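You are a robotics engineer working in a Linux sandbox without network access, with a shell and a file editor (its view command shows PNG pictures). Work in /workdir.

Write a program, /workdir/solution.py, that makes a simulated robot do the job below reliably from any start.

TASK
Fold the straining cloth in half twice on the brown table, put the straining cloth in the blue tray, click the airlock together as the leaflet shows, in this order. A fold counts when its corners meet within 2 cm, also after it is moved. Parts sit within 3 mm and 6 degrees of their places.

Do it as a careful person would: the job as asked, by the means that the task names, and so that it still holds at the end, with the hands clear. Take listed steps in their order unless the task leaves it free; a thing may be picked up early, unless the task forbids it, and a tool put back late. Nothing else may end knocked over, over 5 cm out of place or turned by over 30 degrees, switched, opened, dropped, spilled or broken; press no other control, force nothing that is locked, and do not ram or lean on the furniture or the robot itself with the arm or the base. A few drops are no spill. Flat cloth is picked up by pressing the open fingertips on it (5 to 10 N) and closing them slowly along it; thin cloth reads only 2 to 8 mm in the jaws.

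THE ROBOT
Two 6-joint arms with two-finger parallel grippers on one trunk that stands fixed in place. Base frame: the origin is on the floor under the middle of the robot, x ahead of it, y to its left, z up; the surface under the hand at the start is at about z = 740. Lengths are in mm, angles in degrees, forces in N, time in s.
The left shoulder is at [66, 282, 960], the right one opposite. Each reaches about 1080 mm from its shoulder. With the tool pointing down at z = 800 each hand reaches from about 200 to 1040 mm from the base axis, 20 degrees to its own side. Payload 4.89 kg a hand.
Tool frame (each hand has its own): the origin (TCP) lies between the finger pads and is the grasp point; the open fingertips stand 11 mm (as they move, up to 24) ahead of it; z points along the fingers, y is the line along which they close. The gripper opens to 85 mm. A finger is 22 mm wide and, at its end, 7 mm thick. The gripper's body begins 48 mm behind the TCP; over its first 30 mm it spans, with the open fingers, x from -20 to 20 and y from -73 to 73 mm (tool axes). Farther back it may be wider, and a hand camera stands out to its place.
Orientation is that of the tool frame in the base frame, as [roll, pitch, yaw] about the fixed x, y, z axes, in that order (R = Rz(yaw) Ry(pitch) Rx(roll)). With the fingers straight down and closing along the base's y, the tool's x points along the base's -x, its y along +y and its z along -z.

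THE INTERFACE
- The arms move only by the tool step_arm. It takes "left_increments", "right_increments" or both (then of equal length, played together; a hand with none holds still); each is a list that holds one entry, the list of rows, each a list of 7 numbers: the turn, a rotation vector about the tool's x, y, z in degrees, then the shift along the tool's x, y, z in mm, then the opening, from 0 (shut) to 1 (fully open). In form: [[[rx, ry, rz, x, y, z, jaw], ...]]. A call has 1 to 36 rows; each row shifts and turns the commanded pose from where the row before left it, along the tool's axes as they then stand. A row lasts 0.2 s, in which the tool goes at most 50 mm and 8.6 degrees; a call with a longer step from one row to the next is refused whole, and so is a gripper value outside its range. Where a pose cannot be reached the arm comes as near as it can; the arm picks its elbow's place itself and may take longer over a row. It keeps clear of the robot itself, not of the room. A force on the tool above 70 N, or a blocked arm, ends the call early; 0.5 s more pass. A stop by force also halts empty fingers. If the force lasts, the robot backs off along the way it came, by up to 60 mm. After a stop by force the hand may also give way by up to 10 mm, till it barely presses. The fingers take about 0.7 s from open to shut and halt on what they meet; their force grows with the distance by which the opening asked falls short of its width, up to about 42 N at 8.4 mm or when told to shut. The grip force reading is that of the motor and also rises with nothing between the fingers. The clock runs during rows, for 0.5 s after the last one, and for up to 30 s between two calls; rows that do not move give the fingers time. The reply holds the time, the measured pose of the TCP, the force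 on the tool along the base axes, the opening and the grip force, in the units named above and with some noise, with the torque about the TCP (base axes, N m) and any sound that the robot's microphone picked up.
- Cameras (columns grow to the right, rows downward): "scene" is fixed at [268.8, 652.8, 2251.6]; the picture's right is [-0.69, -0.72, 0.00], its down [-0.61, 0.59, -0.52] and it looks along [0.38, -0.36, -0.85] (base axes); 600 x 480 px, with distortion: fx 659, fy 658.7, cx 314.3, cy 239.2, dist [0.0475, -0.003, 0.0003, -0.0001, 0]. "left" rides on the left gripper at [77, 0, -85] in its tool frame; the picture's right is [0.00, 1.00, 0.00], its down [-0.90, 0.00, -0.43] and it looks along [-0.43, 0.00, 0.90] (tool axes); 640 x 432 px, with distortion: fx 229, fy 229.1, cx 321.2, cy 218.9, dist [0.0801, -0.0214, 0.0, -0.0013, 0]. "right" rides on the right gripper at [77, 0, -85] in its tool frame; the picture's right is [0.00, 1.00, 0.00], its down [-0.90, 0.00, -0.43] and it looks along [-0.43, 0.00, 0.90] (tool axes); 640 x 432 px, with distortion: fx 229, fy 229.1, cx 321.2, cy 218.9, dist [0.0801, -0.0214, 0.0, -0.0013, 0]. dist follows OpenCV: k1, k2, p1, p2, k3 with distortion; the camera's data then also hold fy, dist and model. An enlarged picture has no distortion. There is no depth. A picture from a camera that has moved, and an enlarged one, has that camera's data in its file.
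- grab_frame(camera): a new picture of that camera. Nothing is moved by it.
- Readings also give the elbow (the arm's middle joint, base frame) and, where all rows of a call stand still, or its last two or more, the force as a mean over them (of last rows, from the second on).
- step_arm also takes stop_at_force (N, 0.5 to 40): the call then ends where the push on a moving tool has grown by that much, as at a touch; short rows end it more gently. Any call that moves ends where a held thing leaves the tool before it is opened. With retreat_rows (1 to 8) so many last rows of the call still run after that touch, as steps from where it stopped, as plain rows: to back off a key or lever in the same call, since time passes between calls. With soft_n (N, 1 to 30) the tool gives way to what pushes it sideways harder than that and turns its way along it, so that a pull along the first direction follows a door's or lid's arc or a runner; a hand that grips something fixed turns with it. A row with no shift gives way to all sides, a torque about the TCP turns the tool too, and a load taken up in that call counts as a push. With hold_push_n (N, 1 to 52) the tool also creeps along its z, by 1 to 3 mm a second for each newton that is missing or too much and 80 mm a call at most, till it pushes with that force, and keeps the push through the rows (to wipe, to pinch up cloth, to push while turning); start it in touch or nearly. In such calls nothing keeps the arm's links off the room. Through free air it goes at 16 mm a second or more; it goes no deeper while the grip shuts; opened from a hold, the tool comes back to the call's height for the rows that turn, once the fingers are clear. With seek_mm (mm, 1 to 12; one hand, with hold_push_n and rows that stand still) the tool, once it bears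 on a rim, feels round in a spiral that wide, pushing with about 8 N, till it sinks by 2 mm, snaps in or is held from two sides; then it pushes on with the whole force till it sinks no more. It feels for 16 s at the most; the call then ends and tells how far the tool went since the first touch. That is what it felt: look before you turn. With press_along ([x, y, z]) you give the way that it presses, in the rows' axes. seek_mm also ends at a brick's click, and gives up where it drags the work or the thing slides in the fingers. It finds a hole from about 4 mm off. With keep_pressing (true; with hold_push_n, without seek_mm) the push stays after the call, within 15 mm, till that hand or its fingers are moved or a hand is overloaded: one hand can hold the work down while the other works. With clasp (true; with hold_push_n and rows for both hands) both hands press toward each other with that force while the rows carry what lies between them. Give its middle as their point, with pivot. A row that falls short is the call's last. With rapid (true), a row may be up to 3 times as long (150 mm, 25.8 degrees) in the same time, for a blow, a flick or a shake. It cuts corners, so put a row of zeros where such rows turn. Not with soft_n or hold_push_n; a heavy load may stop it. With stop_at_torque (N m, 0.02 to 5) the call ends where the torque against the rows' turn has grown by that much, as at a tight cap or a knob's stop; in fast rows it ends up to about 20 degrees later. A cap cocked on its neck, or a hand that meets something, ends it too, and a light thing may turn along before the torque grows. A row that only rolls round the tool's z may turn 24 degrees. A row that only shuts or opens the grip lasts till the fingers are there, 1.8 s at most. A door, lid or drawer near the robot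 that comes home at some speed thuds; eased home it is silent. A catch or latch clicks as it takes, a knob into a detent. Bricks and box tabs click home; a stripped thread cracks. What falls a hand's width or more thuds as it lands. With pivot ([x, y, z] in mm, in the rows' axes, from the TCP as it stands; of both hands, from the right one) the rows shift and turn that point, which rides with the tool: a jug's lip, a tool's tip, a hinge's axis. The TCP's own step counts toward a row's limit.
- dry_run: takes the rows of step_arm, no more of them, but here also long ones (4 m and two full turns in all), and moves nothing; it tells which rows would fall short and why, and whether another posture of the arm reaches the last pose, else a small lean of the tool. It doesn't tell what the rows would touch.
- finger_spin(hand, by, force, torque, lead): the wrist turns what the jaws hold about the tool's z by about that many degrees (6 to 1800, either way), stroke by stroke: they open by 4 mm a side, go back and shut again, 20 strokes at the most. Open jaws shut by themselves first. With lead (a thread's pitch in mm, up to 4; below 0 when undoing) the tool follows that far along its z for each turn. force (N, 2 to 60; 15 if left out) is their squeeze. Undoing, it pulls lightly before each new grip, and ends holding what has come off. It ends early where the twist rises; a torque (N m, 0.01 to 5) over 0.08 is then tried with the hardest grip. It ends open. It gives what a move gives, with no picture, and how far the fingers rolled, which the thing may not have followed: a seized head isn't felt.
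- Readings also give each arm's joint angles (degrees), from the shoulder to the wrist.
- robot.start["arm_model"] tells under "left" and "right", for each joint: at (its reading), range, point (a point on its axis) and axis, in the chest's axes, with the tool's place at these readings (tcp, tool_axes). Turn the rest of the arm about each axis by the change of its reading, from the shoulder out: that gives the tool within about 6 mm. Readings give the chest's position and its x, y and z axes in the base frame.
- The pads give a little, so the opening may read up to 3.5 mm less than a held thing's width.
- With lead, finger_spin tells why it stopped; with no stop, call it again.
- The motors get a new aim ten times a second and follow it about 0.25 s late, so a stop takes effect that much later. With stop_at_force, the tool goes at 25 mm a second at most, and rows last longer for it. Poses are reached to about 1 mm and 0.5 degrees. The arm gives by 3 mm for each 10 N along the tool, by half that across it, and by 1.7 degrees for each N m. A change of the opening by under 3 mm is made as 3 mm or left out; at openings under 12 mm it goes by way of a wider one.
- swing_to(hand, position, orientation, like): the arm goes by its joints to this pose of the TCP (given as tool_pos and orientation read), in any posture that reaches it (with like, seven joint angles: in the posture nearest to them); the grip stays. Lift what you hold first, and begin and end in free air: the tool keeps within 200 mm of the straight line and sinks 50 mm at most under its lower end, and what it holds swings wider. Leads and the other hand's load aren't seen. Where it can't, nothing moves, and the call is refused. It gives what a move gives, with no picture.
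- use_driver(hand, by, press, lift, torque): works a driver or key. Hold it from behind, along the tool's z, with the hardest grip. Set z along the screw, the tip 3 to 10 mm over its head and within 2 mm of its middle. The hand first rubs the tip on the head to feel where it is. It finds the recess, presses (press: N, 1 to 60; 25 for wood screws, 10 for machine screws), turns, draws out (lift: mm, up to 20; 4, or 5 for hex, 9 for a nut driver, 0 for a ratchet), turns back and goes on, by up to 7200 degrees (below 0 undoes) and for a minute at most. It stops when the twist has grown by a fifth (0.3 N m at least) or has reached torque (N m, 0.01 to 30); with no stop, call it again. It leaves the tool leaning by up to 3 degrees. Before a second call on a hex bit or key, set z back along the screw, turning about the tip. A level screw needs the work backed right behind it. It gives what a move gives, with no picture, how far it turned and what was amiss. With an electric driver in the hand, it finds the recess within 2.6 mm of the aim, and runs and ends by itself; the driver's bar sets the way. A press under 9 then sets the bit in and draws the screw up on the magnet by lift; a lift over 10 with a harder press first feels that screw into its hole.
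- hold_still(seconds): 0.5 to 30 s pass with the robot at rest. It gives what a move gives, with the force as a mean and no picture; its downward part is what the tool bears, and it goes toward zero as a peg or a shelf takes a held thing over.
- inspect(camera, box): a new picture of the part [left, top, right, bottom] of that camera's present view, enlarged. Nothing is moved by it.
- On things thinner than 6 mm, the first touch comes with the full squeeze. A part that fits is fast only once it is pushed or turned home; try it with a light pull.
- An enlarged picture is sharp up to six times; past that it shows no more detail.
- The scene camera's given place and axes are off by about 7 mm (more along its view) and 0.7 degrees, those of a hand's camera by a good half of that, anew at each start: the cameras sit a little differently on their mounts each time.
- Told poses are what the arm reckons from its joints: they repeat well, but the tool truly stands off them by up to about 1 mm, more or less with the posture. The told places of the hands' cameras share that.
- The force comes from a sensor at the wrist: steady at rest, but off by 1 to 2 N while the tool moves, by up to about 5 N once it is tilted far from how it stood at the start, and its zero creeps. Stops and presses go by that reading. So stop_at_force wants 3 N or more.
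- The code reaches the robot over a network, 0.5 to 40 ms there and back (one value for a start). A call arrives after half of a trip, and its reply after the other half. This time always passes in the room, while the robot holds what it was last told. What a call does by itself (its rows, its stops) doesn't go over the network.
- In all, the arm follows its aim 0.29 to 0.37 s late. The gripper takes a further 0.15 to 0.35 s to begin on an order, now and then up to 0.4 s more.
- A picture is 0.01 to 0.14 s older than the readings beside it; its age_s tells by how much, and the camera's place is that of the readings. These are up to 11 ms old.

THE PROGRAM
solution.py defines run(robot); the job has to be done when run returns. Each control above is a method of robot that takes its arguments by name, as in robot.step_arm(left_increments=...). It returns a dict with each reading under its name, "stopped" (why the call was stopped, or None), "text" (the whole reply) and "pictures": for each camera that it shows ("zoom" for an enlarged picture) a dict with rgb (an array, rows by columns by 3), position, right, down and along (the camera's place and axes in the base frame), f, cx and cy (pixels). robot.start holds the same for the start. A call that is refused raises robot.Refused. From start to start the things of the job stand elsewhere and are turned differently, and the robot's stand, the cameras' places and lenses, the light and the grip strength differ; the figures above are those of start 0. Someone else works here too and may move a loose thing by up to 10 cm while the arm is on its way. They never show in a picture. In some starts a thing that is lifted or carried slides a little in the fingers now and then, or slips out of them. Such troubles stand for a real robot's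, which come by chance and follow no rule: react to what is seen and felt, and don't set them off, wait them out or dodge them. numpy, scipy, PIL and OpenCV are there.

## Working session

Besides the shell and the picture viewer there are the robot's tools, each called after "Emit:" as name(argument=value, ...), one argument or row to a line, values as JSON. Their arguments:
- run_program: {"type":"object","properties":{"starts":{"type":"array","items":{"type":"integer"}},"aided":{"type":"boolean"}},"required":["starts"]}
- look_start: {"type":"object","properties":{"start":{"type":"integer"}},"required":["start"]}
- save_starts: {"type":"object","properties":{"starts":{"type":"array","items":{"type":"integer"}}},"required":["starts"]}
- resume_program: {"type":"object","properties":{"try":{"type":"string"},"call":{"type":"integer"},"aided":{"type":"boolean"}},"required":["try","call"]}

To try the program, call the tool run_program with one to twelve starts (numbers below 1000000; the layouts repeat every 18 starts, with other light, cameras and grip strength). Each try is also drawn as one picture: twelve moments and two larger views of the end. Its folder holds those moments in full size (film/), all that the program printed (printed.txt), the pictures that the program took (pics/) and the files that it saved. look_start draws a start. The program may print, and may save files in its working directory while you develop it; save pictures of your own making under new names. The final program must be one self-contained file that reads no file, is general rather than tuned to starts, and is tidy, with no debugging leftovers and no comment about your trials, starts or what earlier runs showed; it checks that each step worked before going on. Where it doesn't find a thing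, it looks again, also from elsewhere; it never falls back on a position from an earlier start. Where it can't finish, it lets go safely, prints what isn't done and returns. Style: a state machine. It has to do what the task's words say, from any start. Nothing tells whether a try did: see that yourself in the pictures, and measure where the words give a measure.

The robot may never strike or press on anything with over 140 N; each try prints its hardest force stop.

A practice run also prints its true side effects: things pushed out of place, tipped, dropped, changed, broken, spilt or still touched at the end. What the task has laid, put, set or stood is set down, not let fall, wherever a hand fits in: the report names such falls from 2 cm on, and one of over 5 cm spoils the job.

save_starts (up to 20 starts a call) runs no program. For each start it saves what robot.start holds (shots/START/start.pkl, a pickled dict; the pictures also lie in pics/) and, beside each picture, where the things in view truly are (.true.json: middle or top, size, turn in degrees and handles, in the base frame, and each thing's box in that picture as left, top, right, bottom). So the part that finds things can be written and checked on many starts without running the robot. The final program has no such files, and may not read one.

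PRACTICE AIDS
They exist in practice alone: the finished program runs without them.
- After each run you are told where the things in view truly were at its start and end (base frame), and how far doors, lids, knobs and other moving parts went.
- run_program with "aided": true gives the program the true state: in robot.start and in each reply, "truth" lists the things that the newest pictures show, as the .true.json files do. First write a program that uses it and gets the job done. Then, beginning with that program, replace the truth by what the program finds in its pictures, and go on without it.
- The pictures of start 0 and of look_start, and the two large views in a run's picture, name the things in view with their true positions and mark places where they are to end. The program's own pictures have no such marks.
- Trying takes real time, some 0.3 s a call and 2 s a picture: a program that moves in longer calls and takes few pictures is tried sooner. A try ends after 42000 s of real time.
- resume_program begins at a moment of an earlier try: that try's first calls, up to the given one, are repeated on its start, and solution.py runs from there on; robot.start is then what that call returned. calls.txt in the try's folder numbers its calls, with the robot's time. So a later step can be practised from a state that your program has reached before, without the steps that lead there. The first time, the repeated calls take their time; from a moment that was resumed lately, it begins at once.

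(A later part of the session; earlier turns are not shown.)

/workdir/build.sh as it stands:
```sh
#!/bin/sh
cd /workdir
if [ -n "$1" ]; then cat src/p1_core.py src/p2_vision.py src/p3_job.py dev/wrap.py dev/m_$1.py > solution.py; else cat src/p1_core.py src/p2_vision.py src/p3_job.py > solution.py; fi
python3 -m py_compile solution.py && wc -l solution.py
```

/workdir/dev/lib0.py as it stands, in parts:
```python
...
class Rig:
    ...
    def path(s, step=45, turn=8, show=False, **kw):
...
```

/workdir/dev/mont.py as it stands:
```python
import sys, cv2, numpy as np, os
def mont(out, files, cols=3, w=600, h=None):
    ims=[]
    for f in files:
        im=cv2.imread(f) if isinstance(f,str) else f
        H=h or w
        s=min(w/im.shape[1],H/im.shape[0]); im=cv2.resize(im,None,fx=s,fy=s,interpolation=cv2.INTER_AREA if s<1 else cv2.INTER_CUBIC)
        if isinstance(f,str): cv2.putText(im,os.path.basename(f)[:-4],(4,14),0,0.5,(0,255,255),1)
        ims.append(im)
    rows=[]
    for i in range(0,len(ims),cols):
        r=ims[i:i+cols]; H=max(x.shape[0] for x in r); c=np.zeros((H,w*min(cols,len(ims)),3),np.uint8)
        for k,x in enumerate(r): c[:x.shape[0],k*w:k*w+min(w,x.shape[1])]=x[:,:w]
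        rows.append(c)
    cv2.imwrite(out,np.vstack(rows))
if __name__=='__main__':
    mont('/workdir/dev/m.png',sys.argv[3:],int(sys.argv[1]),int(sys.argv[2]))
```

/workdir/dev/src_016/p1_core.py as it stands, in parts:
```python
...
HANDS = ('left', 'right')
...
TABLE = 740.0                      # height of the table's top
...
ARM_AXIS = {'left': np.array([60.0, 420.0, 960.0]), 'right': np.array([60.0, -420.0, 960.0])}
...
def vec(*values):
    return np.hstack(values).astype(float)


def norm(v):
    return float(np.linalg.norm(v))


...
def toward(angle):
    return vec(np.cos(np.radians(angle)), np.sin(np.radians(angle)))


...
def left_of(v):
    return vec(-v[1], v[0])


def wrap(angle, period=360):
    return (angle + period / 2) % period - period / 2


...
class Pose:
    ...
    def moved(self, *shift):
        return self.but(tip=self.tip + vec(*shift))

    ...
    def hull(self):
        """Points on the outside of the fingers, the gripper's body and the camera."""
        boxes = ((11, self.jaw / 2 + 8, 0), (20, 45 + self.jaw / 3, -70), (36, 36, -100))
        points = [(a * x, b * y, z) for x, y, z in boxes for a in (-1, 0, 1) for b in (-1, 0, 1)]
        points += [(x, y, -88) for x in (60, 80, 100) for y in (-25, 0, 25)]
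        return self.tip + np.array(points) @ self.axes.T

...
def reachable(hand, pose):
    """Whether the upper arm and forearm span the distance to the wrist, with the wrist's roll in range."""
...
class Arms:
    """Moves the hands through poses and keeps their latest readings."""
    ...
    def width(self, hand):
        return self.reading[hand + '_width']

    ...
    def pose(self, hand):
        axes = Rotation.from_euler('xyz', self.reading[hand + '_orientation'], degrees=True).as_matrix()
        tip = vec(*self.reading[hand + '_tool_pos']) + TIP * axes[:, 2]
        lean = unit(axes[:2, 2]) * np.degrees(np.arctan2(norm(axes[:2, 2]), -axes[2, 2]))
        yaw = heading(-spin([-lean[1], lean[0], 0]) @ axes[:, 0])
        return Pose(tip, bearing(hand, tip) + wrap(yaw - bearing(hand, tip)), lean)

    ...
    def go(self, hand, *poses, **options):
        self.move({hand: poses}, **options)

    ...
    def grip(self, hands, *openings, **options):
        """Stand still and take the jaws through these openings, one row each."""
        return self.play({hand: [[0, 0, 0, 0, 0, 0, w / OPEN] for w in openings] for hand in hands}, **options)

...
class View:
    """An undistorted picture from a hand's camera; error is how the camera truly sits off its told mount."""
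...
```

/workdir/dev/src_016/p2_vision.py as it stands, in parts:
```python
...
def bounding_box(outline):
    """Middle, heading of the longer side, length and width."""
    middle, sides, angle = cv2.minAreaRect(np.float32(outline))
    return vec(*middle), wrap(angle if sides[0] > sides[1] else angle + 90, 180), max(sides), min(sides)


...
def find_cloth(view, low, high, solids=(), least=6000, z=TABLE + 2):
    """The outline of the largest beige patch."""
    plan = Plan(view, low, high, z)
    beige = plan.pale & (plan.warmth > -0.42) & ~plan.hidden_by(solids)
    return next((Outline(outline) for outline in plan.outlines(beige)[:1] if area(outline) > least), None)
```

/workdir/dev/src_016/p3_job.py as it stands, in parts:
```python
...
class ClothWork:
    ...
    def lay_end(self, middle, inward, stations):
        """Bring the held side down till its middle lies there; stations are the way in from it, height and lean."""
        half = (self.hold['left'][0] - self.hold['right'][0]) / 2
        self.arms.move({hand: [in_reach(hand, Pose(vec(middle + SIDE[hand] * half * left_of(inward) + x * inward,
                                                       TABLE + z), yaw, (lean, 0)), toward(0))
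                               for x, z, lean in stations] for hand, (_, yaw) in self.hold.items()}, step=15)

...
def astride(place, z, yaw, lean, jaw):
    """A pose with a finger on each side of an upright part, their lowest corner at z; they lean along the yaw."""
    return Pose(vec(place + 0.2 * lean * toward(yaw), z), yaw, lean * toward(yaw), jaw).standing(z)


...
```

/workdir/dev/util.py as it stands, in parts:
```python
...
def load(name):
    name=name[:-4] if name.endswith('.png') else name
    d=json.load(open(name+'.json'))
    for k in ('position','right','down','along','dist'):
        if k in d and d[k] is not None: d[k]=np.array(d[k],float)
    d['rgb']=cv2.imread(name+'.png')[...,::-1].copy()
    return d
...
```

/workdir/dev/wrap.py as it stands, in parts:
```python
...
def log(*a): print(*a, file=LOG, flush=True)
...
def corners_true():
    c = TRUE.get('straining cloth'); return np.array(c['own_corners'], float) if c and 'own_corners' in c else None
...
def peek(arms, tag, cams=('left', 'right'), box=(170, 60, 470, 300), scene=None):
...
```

```bash
cd /workdir; ls runs/017_start300; python3 dev/mont.py 2 700 runs/017_start300/p000_init_a_l.png runs/017_start300/p000_init_b_l.png runs/017_start300/p000_init_a_r.png runs/017_start300/p000_init_b_r.png
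```

```text
calls.txt
film
film.png
log.txt
p000_init_a_l.png
p000_init_a_r.png
p000_init_b_l.png
p000_init_b_r.png
pics
printed.txt
solution.py
```

View /workdir/dev/m.png

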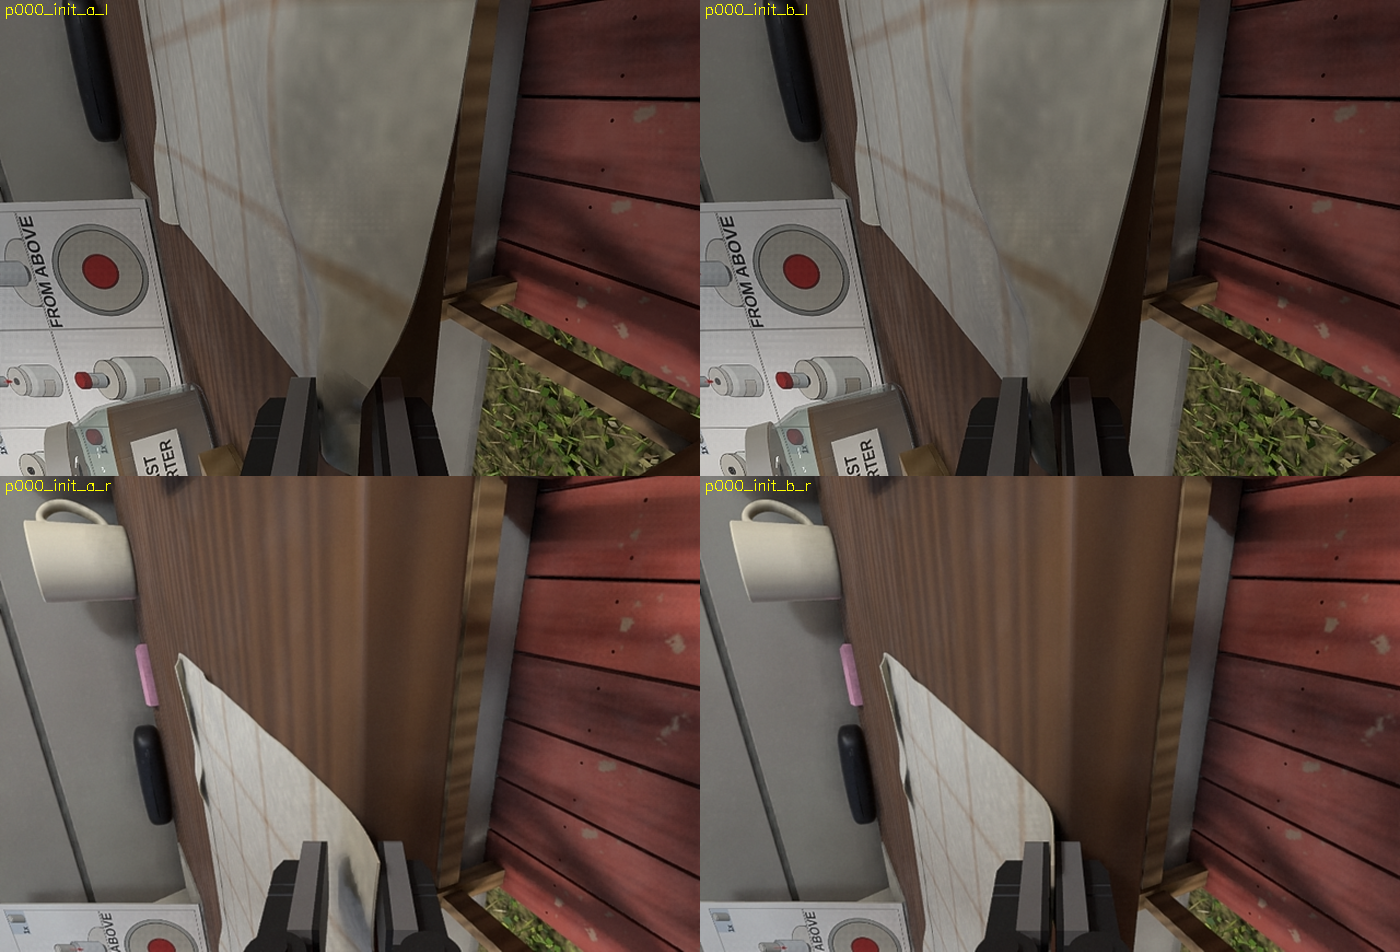

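```bash
cd /workdir; cat > dev/m_res.py <<'EOF'
def detour(job, name): return False
def run(robot):
    arms = Arms(robot); edge = 593.0
    arms.jaw = {h: 14 for h in HANDS}
    hold = {'left': (-70 + 333 / 2 - 16, 90), 'right': (-70 - 333 / 2 + 16, 90)}
    def show(tag):
        peek(arms, tag, ['left']); print(tag, [arms.width(h) for h in HANDS], corners_true()[[0, 3]].tolist())
    arms.grip(hold, 0); show('a')
    p = arms.pose('left')
    arms.grip(['left'], 26); show('b')
    arms.go('left', p.moved(-5, 0, 5), step=3); show('c')
    arms.grip(['left'], 0); show('d')
    arms.go('left', p.moved(0, 0, 2), step=3); show('e')
EOF
./build.sh res
```

```text
1436 solution.py
```

Emit:
resume_program(
  try="016_start300",
  call=158,
  aided=true,
)

```text
start 300: the program ran to its end; ended at 286 s after 10 calls; force stops 0; side effects: al cloth is still touched; picture: runs/018_start300/film.png
truly, at the start (base frame, mm): straining cloth middle [805.0, -14.0, 760.0], its own corners [[813.0, 72.0, 741.0], [895.0, 36.0, 754.0], [722.0, -89.0, 741.0], [772.0, 51.0, 749.0]], 26% lying open; brown table top [918.0, -25.0, 740.0], turned -90.0 degrees; tray top [764.0, -309.0, 744.0], turned -82.0 degrees; starter jar middle [868.0, 297.0, 804.0], turned -76.0 degrees; airlock bell middle [903.0, -92.0, 756.0], turned 20.0 degrees; airlock chamber middle [732.0, 254.0, 781.0], turned 9.0 degrees; airlock cap middle [958.0, -268.0, 748.0], turned 12.0 degrees; blue tray middle [764.0, -309.0, 751.0], turned -82.0 degrees; drying block middle [732.0, 254.0, 752.0], turned -81.0 degrees
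truly, at the end (base frame, mm): straining cloth middle [731.0, -74.0, 741.0], its own corners [[579.0, 90.0, 750.0], [836.0, 89.0, 742.0], [840.0, -235.0, 750.0], [573.0, -235.0, 753.0]], 88% lying open; brown table top [918.0, -25.0, 740.0], turned -90.0 degrees; starter jar middle [868.0, 297.0, 804.0], turned -76.0 degrees; airlock chamber middle [732.0, 254.0, 781.0], turned 9.0 degrees; drying block middle [732.0, 254.0, 752.0], turned -81.0 degrees; blue tray middle [721.0, -469.0, 751.0], turned -90.0 degrees
a [8.3, 1.5] [[571.0, 86.0, 749.0], [574.0, -235.0, 753.0]]
b [26.4, 1.5] [[573.0, 90.0, 741.0], [574.0, -235.0, 753.0]]
c [26.4, 1.5] [[572.0, 90.0, 747.0], [574.0, -235.0, 753.0]]
d [1.5, 1.5] [[574.0, 89.0, 753.0], [574.0, -235.0, 753.0]]
e [1.5, 1.5] [[579.0, 90.0, 750.0], [573.0, -235.0, 753.0]]
```

```bash
cd /workdir; cat dev/vu.py | head -40; cat > dev/s_depth.py <<'EOF'
import sys,re,glob,json,numpy as np
sys.path.insert(0,'/workdir/dev')
exec(open('/workdir/src/p1_core.py').read()+open('/workdir/src/p2_vision.py').read())
def lv(p):
    j=json.load(open(p+'.json')); j['rgb']=cv2.imread(p+'.png')[...,::-1]
    return View(j,np.array(j['tool_axes']),np.array(j['error'])),j
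for run in sorted(glob.glob('/workdir/runs/'+sys.argv[1])):
    L=open(run+'/log.txt').read()
    for m in re.finditer(r'see_corners (\[\[.*?\]\]) L(\d+) true (\[\[.*?\]\])((?!see_corners|TROUBLE).)*?lay_end((?!see_corners|TROUBLE).)*?shot (\d+)\n  see cover.*?true (\[\[.*?\]\])',L,re.S):
        seen,up,end=[np.array(json.loads(m.group(i))) for i in (1,3,7)]
        held=[i for i in range(4) if up[i,2]>790]; low=[i for i in range(4) if i not in held]
        if len(held)!=2: continue
        two=int(m.group(2))<250
        v,j=lv(glob.glob(f'{run}/{m.group(6)}_*.png')[0][:-4])
        o=find_cloth(v,*j['region'])
        if o is None: continue
        mid,a,l,w=bounding_box(o.points); inw=toward(wrap(a,90)); d,c=((o.points-mid)@x for x in (inw,left_of(inw)))
        out=[]
        for s,k in ((1,0),(-1,1)):
            if two and s==1: continue
            e=np.percentile(s*c,97); band=(s*c>e-40)&(s*c<e-12)
            front,back=np.median(d[band&(d<0)]),np.median(d[band&(d>0)])
            if two: err=end[held].mean(0)-end[low].mean(0)
            else: err=end[max(held,key=lambda i:s*up[i,1])]-end[max(low,key=lambda i:s*up[i,1])]
            s0=(seen[k]-mid)@inw
            out.append(f"err{err[0]:4.0f},{err[1]:3.0f} depth{back-front:4.0f} front{front-s0:4.0f} back{back-s0:4.0f}")
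        print(run.split('/')[-1],'2' if two else '1',f'{l:.0f}x{w:.0f}',' | '.join(out))
EOF
python3 dev/s_depth.py '01[3456]_*' | sort -k2,2 -s
```

```text
import sys, json, glob, os; sys.path.insert(0,'/workdir/dev')
from mont import mont
for part in ('p1_core','p2_vision'):
    f=f'/workdir/src/{part}.py'
    if os.path.exists(f): exec(compile(open(f).read(),f,'exec'))
def loadv(name, error=None):
    name=name[:-4] if name.endswith('.png') else name
    d=json.load(open(name+'.json')); d['rgb']=cv2.imread(name+'.png')[...,::-1].copy()
    v=View(d,np.array(d.get('tool_axes',np.eye(3))),np.array(d.get('error',np.zeros(6))) if error is None else error); v.T={t['name']:t for t in d.get('truth',[])}; return v
def truth(run):
    T={}
    for f in sorted(glob.glob(run+'/*.json')):
        T.update({t['name']:t for t in json.load(open(f)).get('truth',[])})
    return T
def heat(a,lo,hi): return cv2.applyColorMap(np.uint8(np.clip((a-lo)/(hi-lo),0,1)*255),cv2.COLORMAP_TURBO)
def up(im): return np.ascontiguousarray(np.swapaxes(im,0,1)[::-1,::-1])Traceback (most recent call last):
  File "/workdir/dev/s_depth.py", line 8, in <module>
    L=open(run+'/log.txt').read()
      ~~~~^^^^^^^^^^^^^^^^
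FileNotFoundError: [Errno 2] No such file or directory: '/workdir/runs/013_start216/log.txt'
```

```bash
cd /workdir; sed -i "s#^    L=open(run+'/log.txt').read()#    if not glob.glob(run+'/log.txt'): continue\n    L=open(run+'/log.txt').read()#" dev/s_depth.py; python3 dev/s_depth.py '01[23456]_*' | sort -k2,2 -s
```

```text
015_start271 1 344x172 err  -8, -3 depth 167 front -17 back 150 | err -22,  1 depth 171 front -24 back 147
015_start273 1 356x152 err -73,-178 depth  79 front   2 back  81 | err  -6,-22 depth  83 front -63 back  20
015_start275 1 343x169 err  -5, -9 depth 162 front  -7 back 154 | err   5,  1 depth 164 front  -0 back 164
015_start277 1 345x171 err  -7,-13 depth 157 front   2 back 158 | err   5, -3 depth 166 front  -1 back 165
015_start278 1 343x170 err  10, -1 depth 165 front  -2 back 163 | err  21, 18 depth 165 front  -1 back 164
015_start279 1 103x88 err -83,-92 depth  88 front 283 back 371 | err -56, 99 depth  87 front 286 back 373
015_start283 1 346x170 err  -9, -5 depth 162 front  -6 back 157 | err   2, -4 depth 166 front  -1 back 165
015_start284 1 338x160 err   3, -4 depth 156 front  -9 back 147 | err   2, 16 depth 150 front  -2 back 148
016_start288 1 342x170 err  -5,  0 depth 168 front  -5 back 163 | err  -4, -1 depth 167 front  -2 back 165
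016_start291 1 342x169 err  -1, -3 depth 166 front  -5 back 161 | err  -2,  2 depth 167 front  -3 back 164
016_start293 1 345x172 err  -9, -2 depth 168 front  -9 back 160 | err   0, -4 depth 167 front   1 back 167
016_start294 1 343x170 err  -6, -3 depth 162 front  -7 back 155 | err  -4, -2 depth 169 front  -5 back 164
016_start295 1 341x169 err   1,  1 depth 163 front  -2 back 161 | err  -6,  3 depth 166 front -10 back 156
016_start297 1 340x171 err  -1,  1 depth 166 front  -7 back 159 | err  -8,  5 depth 167 front  -9 back 158
016_start302 1 342x169 err  -4, -1 depth 166 front  -3 back 163 | err  -7, -2 depth 167 front  -6 back 161
016_start304 1 343x169 err  -7,  0 depth 164 front  -6 back 158 | err  -3, -2 depth 167 front  -6 back 161
016_start305 1 343x169 err  -8, -5 depth 164 front  -5 back 159 | err  -6,  0 depth 165 front  -5 back 160
015_start271 2 176x170 err -13,  8 depth 169 front-157 back  12
015_start275 2 175x170 err -14, -2 depth 169 front-172 back  -3
015_start277 2 174x171 err  -7,  0 depth 169 front-171 back  -2
015_start278 2 172x171 err  -4,  6 depth 168 front-166 back   2
015_start283 2 175x171 err  -8, -2 depth 169 front-175 back  -6
015_start284 2 168x167 err  -1,  2 depth 163 front-167 back  -3
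016_start288 2 174x172 err  -4,  4 depth 170 front  -5 back 165
016_start293 2 174x172 err  -2,  4 depth 171 front  -2 back 168
016_start294 2 177x175 err -20,  6 depth 176 front -34 back 142
016_start297 2 173x171 err   2, -4 depth 172 front  -4 back 168
016_start304 2 174x170 err   1,  0 depth 169 front  -2 back 167
016_start305 2 173x170 err  -0,  2 depth 169 front  -2 back 167
```

```bash
cd /workdir; ls runs/016_start294/p03* runs/016_start293/p*second*; python3 dev/mont.py 3 520 runs/016_start294/030_second_fold_r.png runs/016_start294/p030_second_fold_laid_r.png runs/016_start294/p030_second_fold_laid_l.png $(ls runs/016_start293/*_second_fold_r.png | grep -v /p) runs/016_start293/p*second_fold_laid_r.png runs/016_start293/p*second_fold_laid_l.png; grep -h "see_corners.*L1[5-9]" runs/016*/log.txt | cut -c1-150
```

```text
runs/016_start293/p028_second_fold_hangs_s.png
runs/016_start293/p028_second_fold_taken_l.png
runs/016_start293/p028_second_fold_taken_r.png
runs/016_start293/p028_second_fold_towed_r.png
runs/016_start293/p030_second_fold_laid_l.png
runs/016_start293/p030_second_fold_laid_r.png
runs/016_start294/p030_second_fold_laid_l.png
runs/016_start294/p030_second_fold_laid_r.png
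runs/016_start294/p035_put_in_tray_hangs_s.png
runs/016_start294/p035_put_in_tray_laid_l.png
runs/016_start294/p035_put_in_tray_laid_r.png
runs/016_start294/p035_put_in_tray_taken_l.png
runs/016_start294/p035_put_in_tray_taken_r.png
runs/016_start294/p035_put_in_tray_towed_r.png
  see_corners [[617.1, 10.7], [634.3, -155.8]] L167 true [[685, -132, 847], [685, -126, 845], [634, -152, 742], [634, -155, 741]] t308 l(692,17,828.5)
  see_corners [[630.2, 45.4], [621.8, -118.7]] L164 true [[687, -135, 844], [686, -124, 844], [625, -118, 742], [622, -120, 741]] t301 l(693,21,829.4)
  see_corners [[629.5, 27.6], [635.8, -141.2]] L169 true [[686, -133, 847], [685, -122, 848], [636, -138, 743], [635, -140, 742]] t312 l(694,16,828.7)
  see_corners [[620.7, -19.3], [633.8, -187.9]] L169 true [[687, -169, 841], [631, -178, 747], [635, -186, 741], [686, -170, 844]] t318 l(693,-22,828.
  see_corners [[624.2, 30.0], [627.8, -135.0]] L165 true [[686, -133, 847], [686, -125, 847], [628, -131, 743], [626, -134, 743]] t343 l(694,17,829.2)
  see_corners [[626.0, 34.8], [629.0, -131.0]] L166 true [[686, -134, 845], [685, -124, 846], [630, -128, 742], [628, -131, 741]] t294 l(694,18,827.1)
```

View /workdir/dev/m.png

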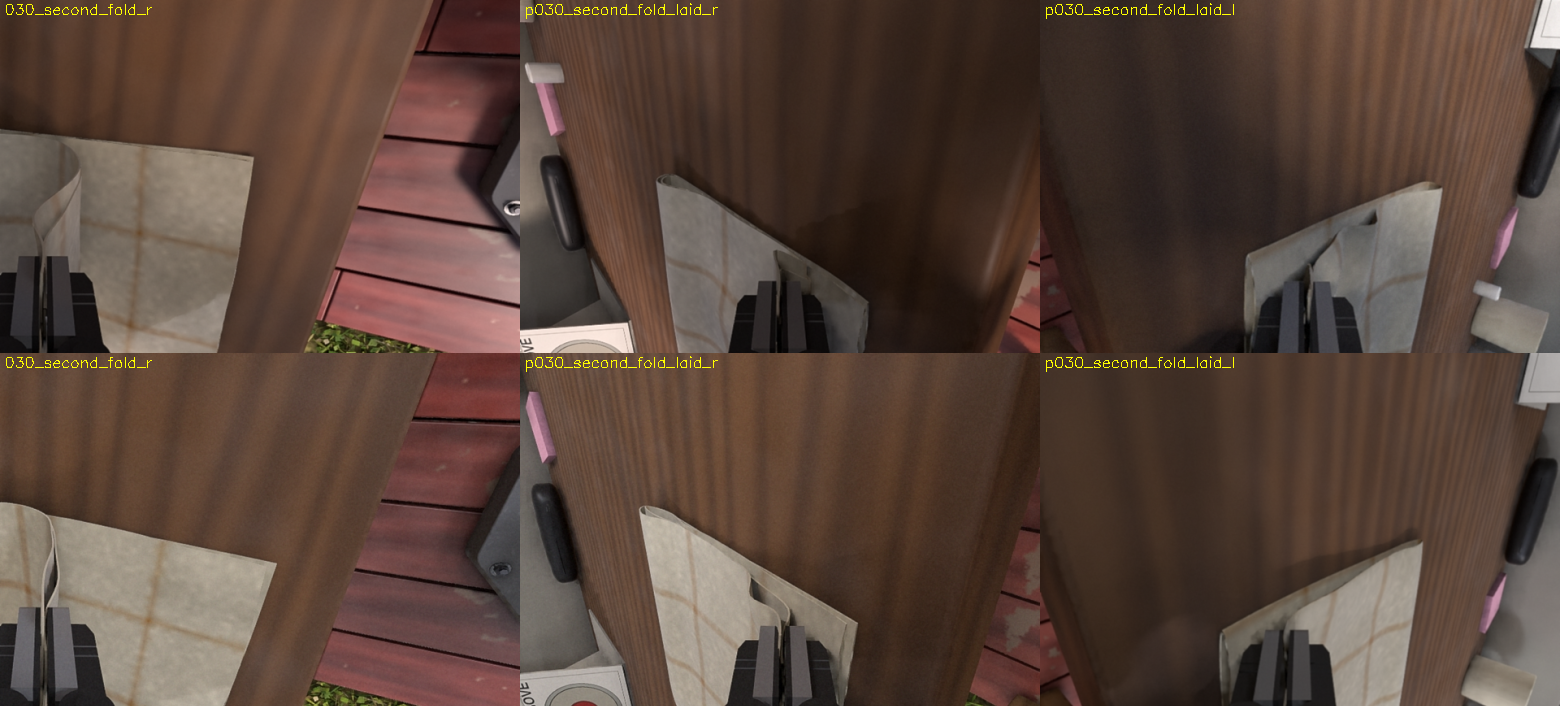

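```bash
cd /workdir; grep -l "left the tool" runs/*/log.txt runs/*/printed.txt 2>/dev/null; echo; for b in 010 011 012 013 014 015 016; do echo -n "$b: "; ls -d runs/${b}_* 2>/dev/null | wc -l; done; grep -h -B4 -A12 "left the tool" runs/016_start300/log.txt | cut -c1-200 | head -40; ls shots | head -30 | tr '\n' ' '; python3 - <<'EOF'
import json,glob,collections
P=collections.defaultdict(list)
for f in sorted(glob.glob('/workdir/shots/*/pics/*scene.true.json')):
    d=json.load(open(f)); d=d if isinstance(d,list) else d.get('things',d)
    for t in d:
        P[t['name']].append(t.get('centre') or t.get('top'))
import numpy as np
for k,v in P.items():
    v=np.array([x for x in v if x]); print(k,len(v),v.min(0),v.max(0))
EOF
```

```text
runs/007_start114/log.txt
runs/007_start128/log.txt
runs/014_start266/log.txt
runs/015_start271/log.txt
runs/015_start278/log.txt
runs/016_start293/log.txt
runs/016_start298/log.txt
runs/016_start300/log.txt
runs/004_start2/printed.txt
runs/005_start168/printed.txt
runs/005_start2/printed.txt
runs/005_start24/printed.txt
runs/005_start96/printed.txt
runs/016_start298/printed.txt
runs/016_start300/printed.txt

010: 1
011: 1
012: 1
013: 12
014: 12
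015: 12
016: 12
   shot 024
  filled 1.00
  touch False t129 r(960,-267,742.2) w60.9
  take  t133 r(960,-267,782.2) w38.8
      ! stopped in row 6 (right hand): the held thing left the tool; the commanded pose is now the measured one
  TROUBLE Trouble('the right hand stopped short of [ 976. -555.  782.]: stopped in row 6 (right hand): the held thing left the tool; the commanded pose is now the measured one') t135 r(969,-434,782.0)
== park_parts c94 rt461 t140 r(639,-401,989.6) w33.7
   shot 025
   shot 026
   shot 027
   shot 028
  locate cap [963.5, -350.8] off [1.5, 1.2] t153 r(990,-349,876.7) w33.7
   shot 029
  filled 1.00
  touch False t157 r(964,-351,741.4) w61.5
  take  t161 r(964,-351,782.2) w38.8
  touch False t166 r(975,-554,741.5) w38.8
  set_down  t169 r(975,-556,785.6) w55.3
0 1 10 11 12 13 14 15 16 17 2 3 4 5 6 7 8 9 straining cloth 18 [805. -14. 760.] [805. -14. 760.]
brown table 16 [918. -25. 740.] [918. -25. 740.]
tray 18 [ 732. -336.  744.] [ 799. -272.  744.]
starter jar 18 [731. 147. 804.] [947. 303. 804.]
airlock bell 18 [ 859. -250.  756.] [1077.  -86.  756.]
airlock chamber 18 [663. 136. 781.] [809. 295. 781.]
airlock cap 18 [ 933. -319.  748.] [1069. -167.  748.]
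blue tray 16 [ 736. -336.  751.] [ 799. -272.  751.]
drying block 16 [663. 136. 752.] [781. 295. 752.]
```

View /workdir/runs/016_start302/film.png

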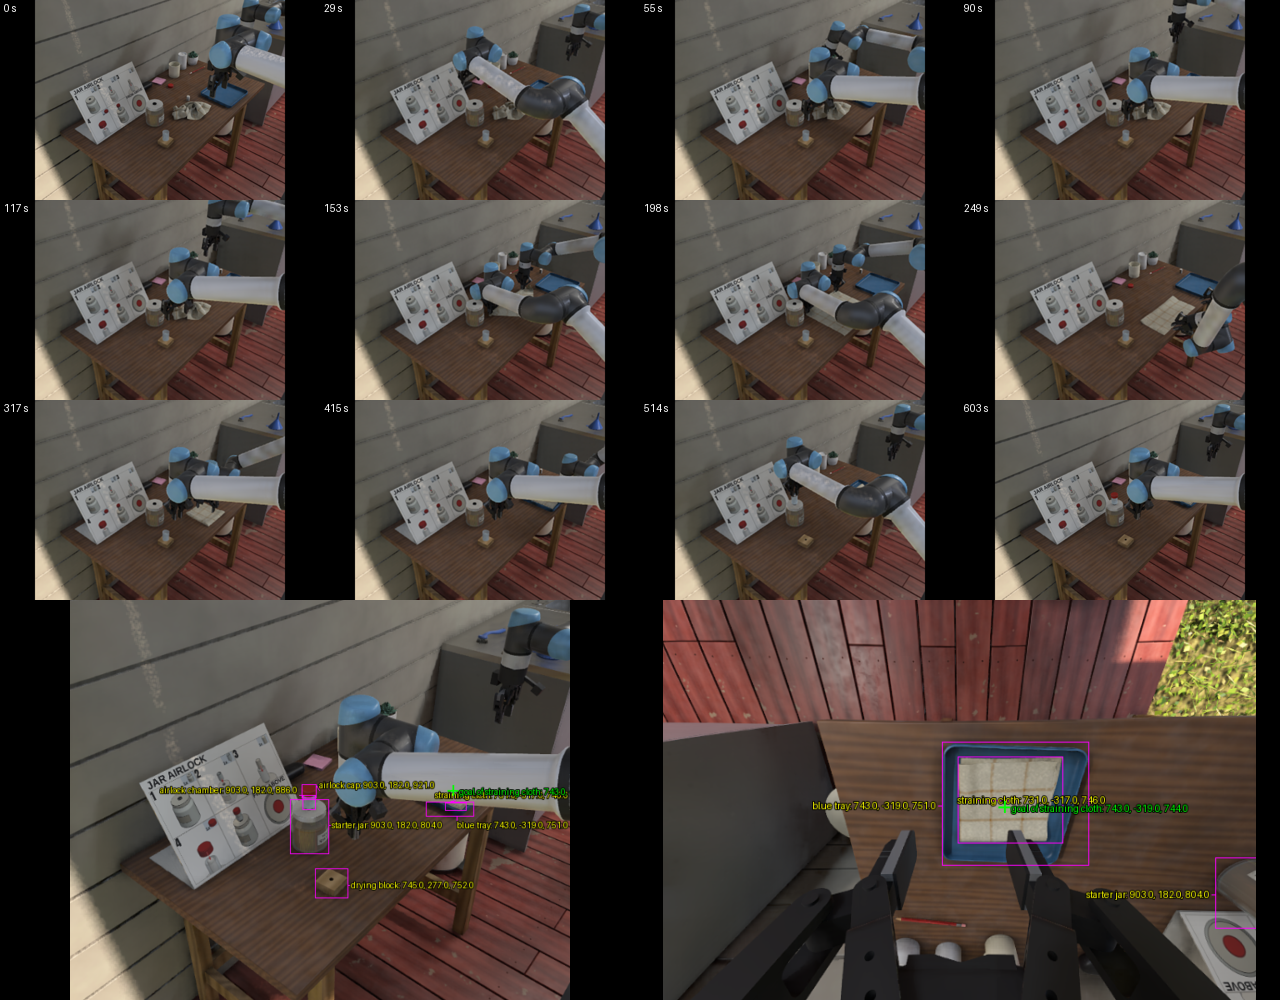

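```bash
cd /workdir; for r in 014_start266 015_start271 015_start278 016_start293 016_start298; do echo "--- $r"; grep -B3 -A4 "left the tool" runs/$r/log.txt | cut -c1-170 | head -12; done; echo; sed -n '/== press_part/,/== take_part/p' runs/016_start297/log.txt | head -40 | cut -c1-150; echo; grep -h -A7 "== press_part" runs/01[456]*/log.txt | grep -E "press |snap" | awk '/snap/{s=1;next} {printf "%s%s ", $2, s?"*":""; s=0} END{print ""}' | tr ' ' '\n' | sort | uniq -c
```

```text
--- 014_start266
  press 25 t=154.9 rt=437 l[904.6, 182.8, 921.0] y-16 l1 F[-1.6, 0.5, 25.2] w20.0 r[639.3, -400.7, 990.7] y0 l0 F[0.1, 0.2, -0.3] w16.1
      ! ['heard: snap'] t=157.6 rt=448 l[904.1, 182.7, 920.0] y-16 l1 F[-3.1, 1.0, 48.9] w19.6 r[638.5, -400.8, 991.0] y0 l0 F[-0.1, 0.0, -0.3] w16.1
  press 50 t=157.6 rt=448 l[904.1, 182.7, 920.0] y-16 l1 F[-3.1, 1.0, 48.9] w19.6 r[638.5, -400.8, 991.0] y0 l0 F[-0.1, 0.0, -0.3] w16.1
      ! ['stopped in row 1 (left hand): the held thing left the tool; the commanded pose is now the measured one'] t=158.6 rt=453 l[904.5, 183.1, 920.5] y-16 l0 F[-1.7, 0
      ! ["stopped in row 2 (left hand): the force on the tool changed by as much as was asked; the commanded pose now lies on the row's line, as far along as the tool got
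  touch True t=159.6 rt=456 l[904.9, 182.8, 920.4] y-16 l0 F[0.5, -0.3, 1.7] w20.5 r[640.3, -400.7, 990.1] y0 l0 F[-0.1, 0.0, -0.1] w16.1
== take_part call~101 t=160.6 rt=458 l[904.5, 182.8, 953.8] y-16 l2 F[-0.2, -0.5, 0.3] w20.5 r[640.3, -400.7, 990.1] y0 l0 F[0.0, -0.2, -0.2] w16.1
== hand_over call~101 t=160.6 rt=458 l[904.5, 182.8, 953.8] y-16 l2 F[-0.2, -0.5, 0.3] w20.5 r[640.3, -400.7, 990.1] y0 l0 F[0.0, -0.2, -0.2] w16.1
--- 015_start271
  filled 1.00
  touch False t124 r(971,-293,742.2) w60.8
  take  t128 r(970,-294,781.8) w40.0
      ! stopped in row 9 (right hand): the held thing left the tool; the commanded pose is now the measured one
  touch False t133 r(976,-555,740.5) w32.8
  set_down  t136 r(977,-555,784.8) w54.8
== assess_cloth c95 rt577 t136
   shot 025
--- 015_start278
  press 25 t415 l(892,162,921.2) w20.0 F[-1, 0, 26]
      ! heard: snap
  press 50 t418 l(892,162,920.4) w19.6 F[-2, 1, 50] r(639,-401,990.5) w16.0
      ! stopped in row 1 (left hand): the held thing left the tool; the commanded pose is now the measured one
  touch True t420
== take_part c226 rt3754 t421 l(892,162,953.2) w20.4 r(641,-400,989.5) w16.0
== hand_over c226 rt3754 t421
   shot 044
--- 016_start293
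  press 25 t453 l(857,264,921.1) w20.1 F[0, 0, 24]
      ! heard: snap
  press 50 t456 l(857,264,920.0) w19.1 F[-4, 0, 48]
      ! stopped in row 1 (left hand): the held thing left the tool; the commanded pose is now the measured one
  touch True t458
== take_part c259 rt3067 t459 l(857,264,954.2) w20.5
== hand_over c259 rt3067 t459
   shot 044
--- 016_start298
  filled 1.00
  touch False t420 r(906,-556,751.9) w42.0
  take  t423 r(906,-556,791.8) w20.4
      ! stopped in row 8 (right hand): the held thing left the tool; the commanded pose is now the measured one
  TROUBLE Trouble('the right hand stopped short of [698. -14. 792.]: stopped in row 8 (right hand): the held thing left the tool; the commanded pose is now the measured o
== hand_over c224 rt2767 t430 r(639,-400,988.9) w20.1
   shot 037
   shot 038
  locate bell [969.9, -436.5] off [-2.1, -0.5] t437 r(996,-435,893.5) w20.1

== press_part c243 rt3093 t451 l(732,148,933.9) w49.9
  touch True t457 l(732,148,921.5) w19.9
  press 25 t459 l(732,148,921.0) w20.3 F[-2, 0, 26]
      ! heard: snap
  press 50 t463 l(734,152,907.5) w28.1 F[0, 13, 33]
  TROUBLE Trouble('the left hand stopped short of [732. 148. 925.]: None') t465 l(731,146,911.8) w19.5 F[1, 4, 8]
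== press_part c252 rt3166 t470 l(639,329,984.1) w19.5 r(641,-400,989.0) w19.9
  touch True t475 l(732,148,920.5) w19.5
  press 25 t478 l(732,148,920.1) w19.9 F[-5, 2, 26]
  press 50 t481 l(732,148,919.9) w20.7 F[-10, 4, 51] r(639,-400,990.3) w19.9
  touch True t483
== take_part c260 rt3219 t484 l(731,147,952.4) w19.5
== press_part c301 rt3431 t547 l(730,146,965.3) w35.9
  touch True t552 l(731,146,922.1) w0.0
  press 12 t555 l(731,146,922.0) w0.0 F[-1, 1, 11]
  touch True t557
== take_part c308 rt3467 t558 l(731,146,956.4) w0.0
== press_part c355 rt3707 t630 l(730,145,962.1) w55.4
  touch True t635 l(731,146,930.3) w0.0
      ! heard: snap
  press 25 t638 l(730,146,928.8) w0.0 F[-4, 2, 24]
  touch True t640
== finish c362 rt3746 t640 l(731,146,962.2) w0.0
TRACE P0.26 P0.55 F0.89 turn[2, 9] seco[2, 9] put_[9] ct retu[12]

      1 
     25 12
     17 25
     36 25*
      1 50
     16 50*
```

```bash
cd /workdir; cat dev/ik.py | head -60; cat > dev/t2.py <<'EOF'
exec(open('/workdir/src/p1_core.py').read()+open('/workdir/src/p2_vision.py').read()+open('/workdir/src/p3_job.py').read())
for d in (950,1000,1030,1052,1070,1083,1100,1110,1120,1130,1150):
    p=ARM_AXIS['right'][:2]+d*toward(18); out=[]
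    for z in (TABLE+12,TABLE+45):
        L=next((l for l in range(0,90) if reachable('right',astride(p,z,18,l,20))),None)
        out.append(L)
    L=out[1]
    print(d,np.round(p),round(norm(p-vec(66,-282))),out, None if L is None else round(astride(p,TABLE+12,18,L,20).hull()[:,2].min()-TABLE), None if L is None else round(astride(p,TABLE+12,18,L,20).hull()[27:,2].min()-TABLE))
EOF
python3 dev/t2.py; grep -h "locate bell\|locate cap" runs/01[456]*/log.txt | awk '{print $2,$3,$4}' | tr -d '[],' | awk '{d=sqrt(($2-60)^2+($3+420)^2); if(d>1020) print $1,$2,$3,d}' | sort -k4 -n | uniq | tail -20; grep -i "bell" runs/016_start292/log.txt | head -8 | cut -c1-160
```

```text
import numpy as np, pickle
from scipy.spatial.transform import Rotation as Rot
class Arm:
    def __init__(s, start, h):
        m = start['arm_model'][h]; s.o = np.array(start['chest position'], float)
        s.q0 = np.array(m['at'], float); s.lim = np.array(m['range'], float)
        s.P = np.array(m['point'], float); s.A = np.array(m['axis'], float); s.A /= np.maximum(1e-9, np.linalg.norm(s.A, axis=1))[:, None]
        s.tcp = np.array(m['tcp'], float); s.R0 = np.array(m['tool_axes'], float).T; s.q = np.array(start[h + '_joint angles'], float)
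    def fk(s, q):
        R, t = np.eye(3), np.zeros(3); pts, axs = [], []
        for p, a, d in zip(s.P, s.A, np.radians(q - s.q0)):
            pts.append(R @ p + t + s.o); axs.append(R @ a)
            Kx = np.array([[0, -a[2], a[1]], [a[2], 0, -a[0]], [-a[1], a[0], 0]]); r = np.eye(3) + np.sin(d) * Kx + (1 - np.cos(d)) * Kx @ Kx
            t = t + R @ (p - r @ p); R = R @ r
        return R @ s.tcp + t + s.o, R @ s.R0, np.array(pts), np.array(axs)
    def solve(s, p, R, clip=True):
        q = s.q.copy(); free = s.lim[:, 1] - s.lim[:, 0] > 1
        for _ in range(40):
            p1, R1, pts, axs = s.fk(q); e = np.r_[p - p1, 200 * Rot.from_matrix(R @ R1.T).as_rotvec()]
            if np.linalg.norm(e) < 0.3: break
            J = np.hstack([np.cross(axs, p1 - pts), 200 * axs]).T * free
            d = np.degrees(J.T @ np.linalg.solve(J @ J.T + 30 * np.eye(6), e)); q = q + d * min(1, 15 / abs(d).max())
            if clip: q = np.clip(q, *s.lim.T)
        s.q = q; return np.linalg.norm(e)
950 [ 964. -126.] 911 [9, 10] 12 83
1000 [1011. -111.] 960 [22, 22] 12 60
1030 [1040. -102.] 990 [31, 31] 12 41
1052 [1061.  -95.] 1012 [41, 40] 12 22
1070 [1078.  -89.] 1030 [None, 51] -2 -2
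1083 [1090.  -85.] 1043 [None, None] None None
1100 [1106.  -80.] 1060 [None, None] None None
1110 [1116.  -77.] 1070 [None, None] None None
1120 [1125.  -74.] 1079 [None, None] None None
1130 [1135.  -71.] 1089 [None, None] None None
1150 [1154.  -65.] 1109 [None, None] None None
bell 1065.3 -205.8 1027.87
cap 1069.1 -167.5 1040.21
cap 1069.8 -166.3 1041.18
cap 1070.8 -167.6 1041.84
bell 1072.8 -145.6 1049.31
bell 1075.7 -153.1 1050.18
bell 1076.2 -144.8 1052.8
bell 1078.1 -151.7 1052.86
bell 1088.0 -78.2 1083.33
bell 1088.1 -78.5 1083.33
bell 1088.0 -78.1 1083.36
bell 1088.0 -78.0 1083.4
bell 1088.1 -78.3 1083.4
bell 1088.1 -78.1 1083.46
bell 1088.1 -78.0 1083.49
bell 1088.2 -78.1 1083.55
  locate bell [1072.8, -145.6] off [-2.2, -0.6] t394 l(641,330,989.3) w20.3 r(993,-168,893.4) w16.0
  TROUBLE Trouble('the bell has been moved') t396 r(1081,-143,783.9) w41.9
  locate bell [1088.2, -78.1] off [-1.8, -1.1] t409 l(640,331,991.0) w20.3 r(969,-116,893.0) w41.9
  locate bell [1088.1, -78.0] off [-1.9, -1.0] t422 r(972,-118,893.2) w41.9
  locate bell [1088.0, -78.2] off [-2.0, -1.2] t434 r(970,-117,892.8) w41.9
  locate bell [1088.0, -78.1] off [-2.0, -1.1] t446 r(970,-116,892.8) w41.9
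  locate bell [1088.1, -78.5] off [-1.9, -1.5] t458 r(971,-117,893.2) w41.9
  locate bell [1088.1, -78.3] off [-1.9, -1.3] t470 r(971,-118,892.9) w41.9
```

```bash
cd /workdir; grep -B1 "locate_tray" runs/016_start293/log.txt | cut -c1-130 | tail -14; cat > dev/t2.py <<'EOF'
import sys; sys.path.insert(0,'/workdir/dev')
from vu import *
import re
E=[]
for run in sorted(glob.glob('/workdir/runs/016_*')):
    L=open(run+'/log.txt').read()
    for m in re.finditer(r'shot (\d+)\n  locate_tray \[(\S+), (\S+)\] (\S+) true .*?\(\[(\S+), (\S+), \S+\], (\S+)\)',L):
        x,y,a,X,Y,A=map(float,m.groups()[1:]); E.append((x-X,y-Y,wrap(a-A,90)))
        if max(abs(x-X),abs(y-Y))>5: print(run[-3:],m.group(1),np.round(E[-1],1))
print(np.mean(E,0),np.std(E,0),len(E))
EOF
python3 dev/t2.py; cp runs/016_start293/$(ls runs/016_start293 | grep "_return_tray_r.png" | head -1) dev/m.png
```

```text
   shot 035
  locate_tray [722.5, -268.5] 0.0 true [(None, -90.0), ([721.0, -271.0, 751.0], -90.0)] t340 r(820,-260,1105.3) w84.8
--
   shot 036
  locate_tray [716.3, -267.5] 0.5 true [(None, -90.0), ([706.0, -269.0, 751.0], -90.0)] t384 l(641,330,989.8) w17.5 r(820,-260,110
--
   shot 038
  locate_tray [716.4, -267.3] 0.4 true [(None, -90.0), ([706.0, -269.0, 751.0], -90.0)] t386
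--
   shot 039
  locate_tray [715.1, -267.2] 0.4 true [(None, -90.0), ([706.0, -269.0, 751.0], -90.0)] t402 r(819,-259,1105.2) w20.8
--
   shot 040
  locate_tray [762.1, -328.7] 19.0 true [(None, -71.0), ([761.0, -331.0, 751.0], -71.0)] t421 r(821,-260,1104.3) w15.8
293 036 [10.3  1.5  0.5]
293 038 [10.4  1.7  0.4]
293 039 [9.1 1.8 0.4]
304 018 [ 6.3  2.1 -0.4]
304 035 [ 6.7  2.5 -0.5]
304 036 [5.5 0.  0. ]
304 038 [5.5 0.  0. ]
305 033 [ 5.5 -0.5  1. ]
305 035 [ 5.5 -0.5  1. ]
[1.4755814  1.12209302 0.08372093] [2.24659619 1.20786196 0.40170001] 86
```

View /workdir/dev/m.png

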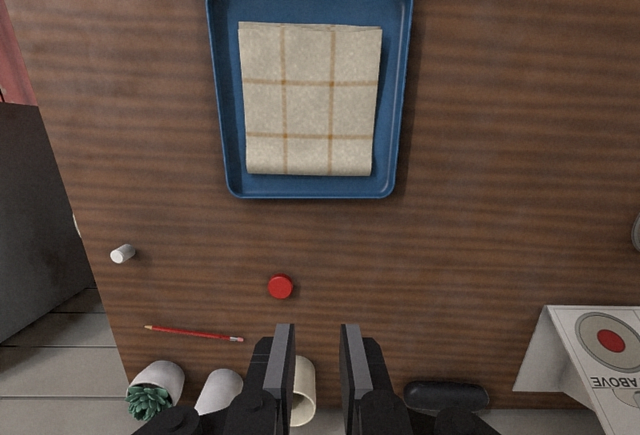

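```bash
cd /workdir; for r in runs/016_*; do echo -n "${r: -3} "; sed -n '/== put_in_tray/,/== return_tray/p' $r/log.txt | grep -E "locate_tray|lay_end|peek laid|== check" | sed -E 's/.*locate_tray (\[[^]]*\]) ([^ ]*) true.*\(\[([^,]*), ([^,]*),.*/T\1 true \3 \4;/; s/ *lay_end +t[0-9]+//; s/ *peek laid \[(\[[^]]*\]).*/c\1/; s/== check_tray.*t[0-9]+ l/out l/' | tr '\n' ' ' | cut -c1-270; echo; done; python3 dev/mont.py 2 640 runs/016_start293/p035_put_in_tray_laid_l.png runs/016_start293/p035_put_in_tray_laid_r.png
```

```text
288 T[721.0, -294.5] true 721.0 -295.0;  l(666,-225,758.2) w2.9 r(665,-365,759.6) w2.9 c[650, -373, 774] out l(610,-224,807.4) w17.6 r(610,-365,809.6) w18.0 T[716.3, -293.4] true 713.0 -293.0; 

291 T[721.0, -281.0] true 721.0 -282.0;  l(665,-212,760.1) w2.8 r(665,-350,759.4) w2.8 c[653, -199, 771] out l(610,-212,810.1) w17.6 r(610,-350,809.1) w17.6 T[722.0, -281.0] true 720.0 -282.0; 

292 
293 T[722.5, -268.5] true 721.0 -271.0;  l(668,-197,758.8) w2.6 r(667,-339,759.4) w2.6 c[656, -356, 769] out l(613,-197,808.9) w17.5 r(612,-338,808.8) w18.2 T[716.3, -267.5] true 706.0 -269.0; 

294 T[722.3, -290.2] true 721.0 -290.0;  l(667,-222,758.9) w2.0 r(665,-357,760.0) w2.0 c[649, -370, 774] out l(611,-222,808.8) w18.0 r(610,-357,808.9) w18.0 T[722.8, -290.5] true 721.0 -290.0; out l(640,330,990.0) w20.8 r(640,-399,989.9) w20.8 T[723.0, -290.0] true 721.0 -2

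295 T[721.2, -301.4] true 721.0 -302.0;  l(666,-230,760.0) w2.9 r(666,-372,759.9) w3.1 c[657, -222, 766] out l(611,-230,810.4) w17.5 r(611,-372,809.9) w18.0 T[721.0, -301.1] true 721.0 -302.0; 

297 T[721.0, -328.0] true 721.0 -328.0;  l(665,-258,759.0) w2.7 r(666,-398,760.1) w2.7 c[654, -410, 770] out l(609,-258,808.7) w17.6 r(611,-397,810.0) w17.6 T[720.5, -327.5] true 719.0 -328.0; 

298 
300 
302 T[723.0, -287.5] true 721.0 -288.0;  l(669,-218,759.4) w2.8 F[2, -3, 2] r(667,-357,761.1) w2.8 c[653, -207, 772] out l(614,-217,809.2) w18.0 r(611,-357,810.8) w17.5 T[719.2, -285.4] true 718.0 -286.0; 

304 T[728.5, -279.0] true 723.0 -279.0;  l(674,-208,759.4) w2.8 r(673,-349,760.5) w2.8 c[663, -363, 770] out l(619,-208,809.1) w17.7 r(618,-348,810.2) w17.7 T[712.8, -274.0] true 712.0 -276.0; 

305 T[722.1, -273.7] true 721.0 -274.0;  l(667,-203,760.1) w3.3 r(666,-341,759.4) w2.9 c[655, -357, 769] out l(611,-203,809.9) w18.5 r(610,-342,808.7) w17.6 T[715.5, -275.5] true 710.0 -275.0; 
```

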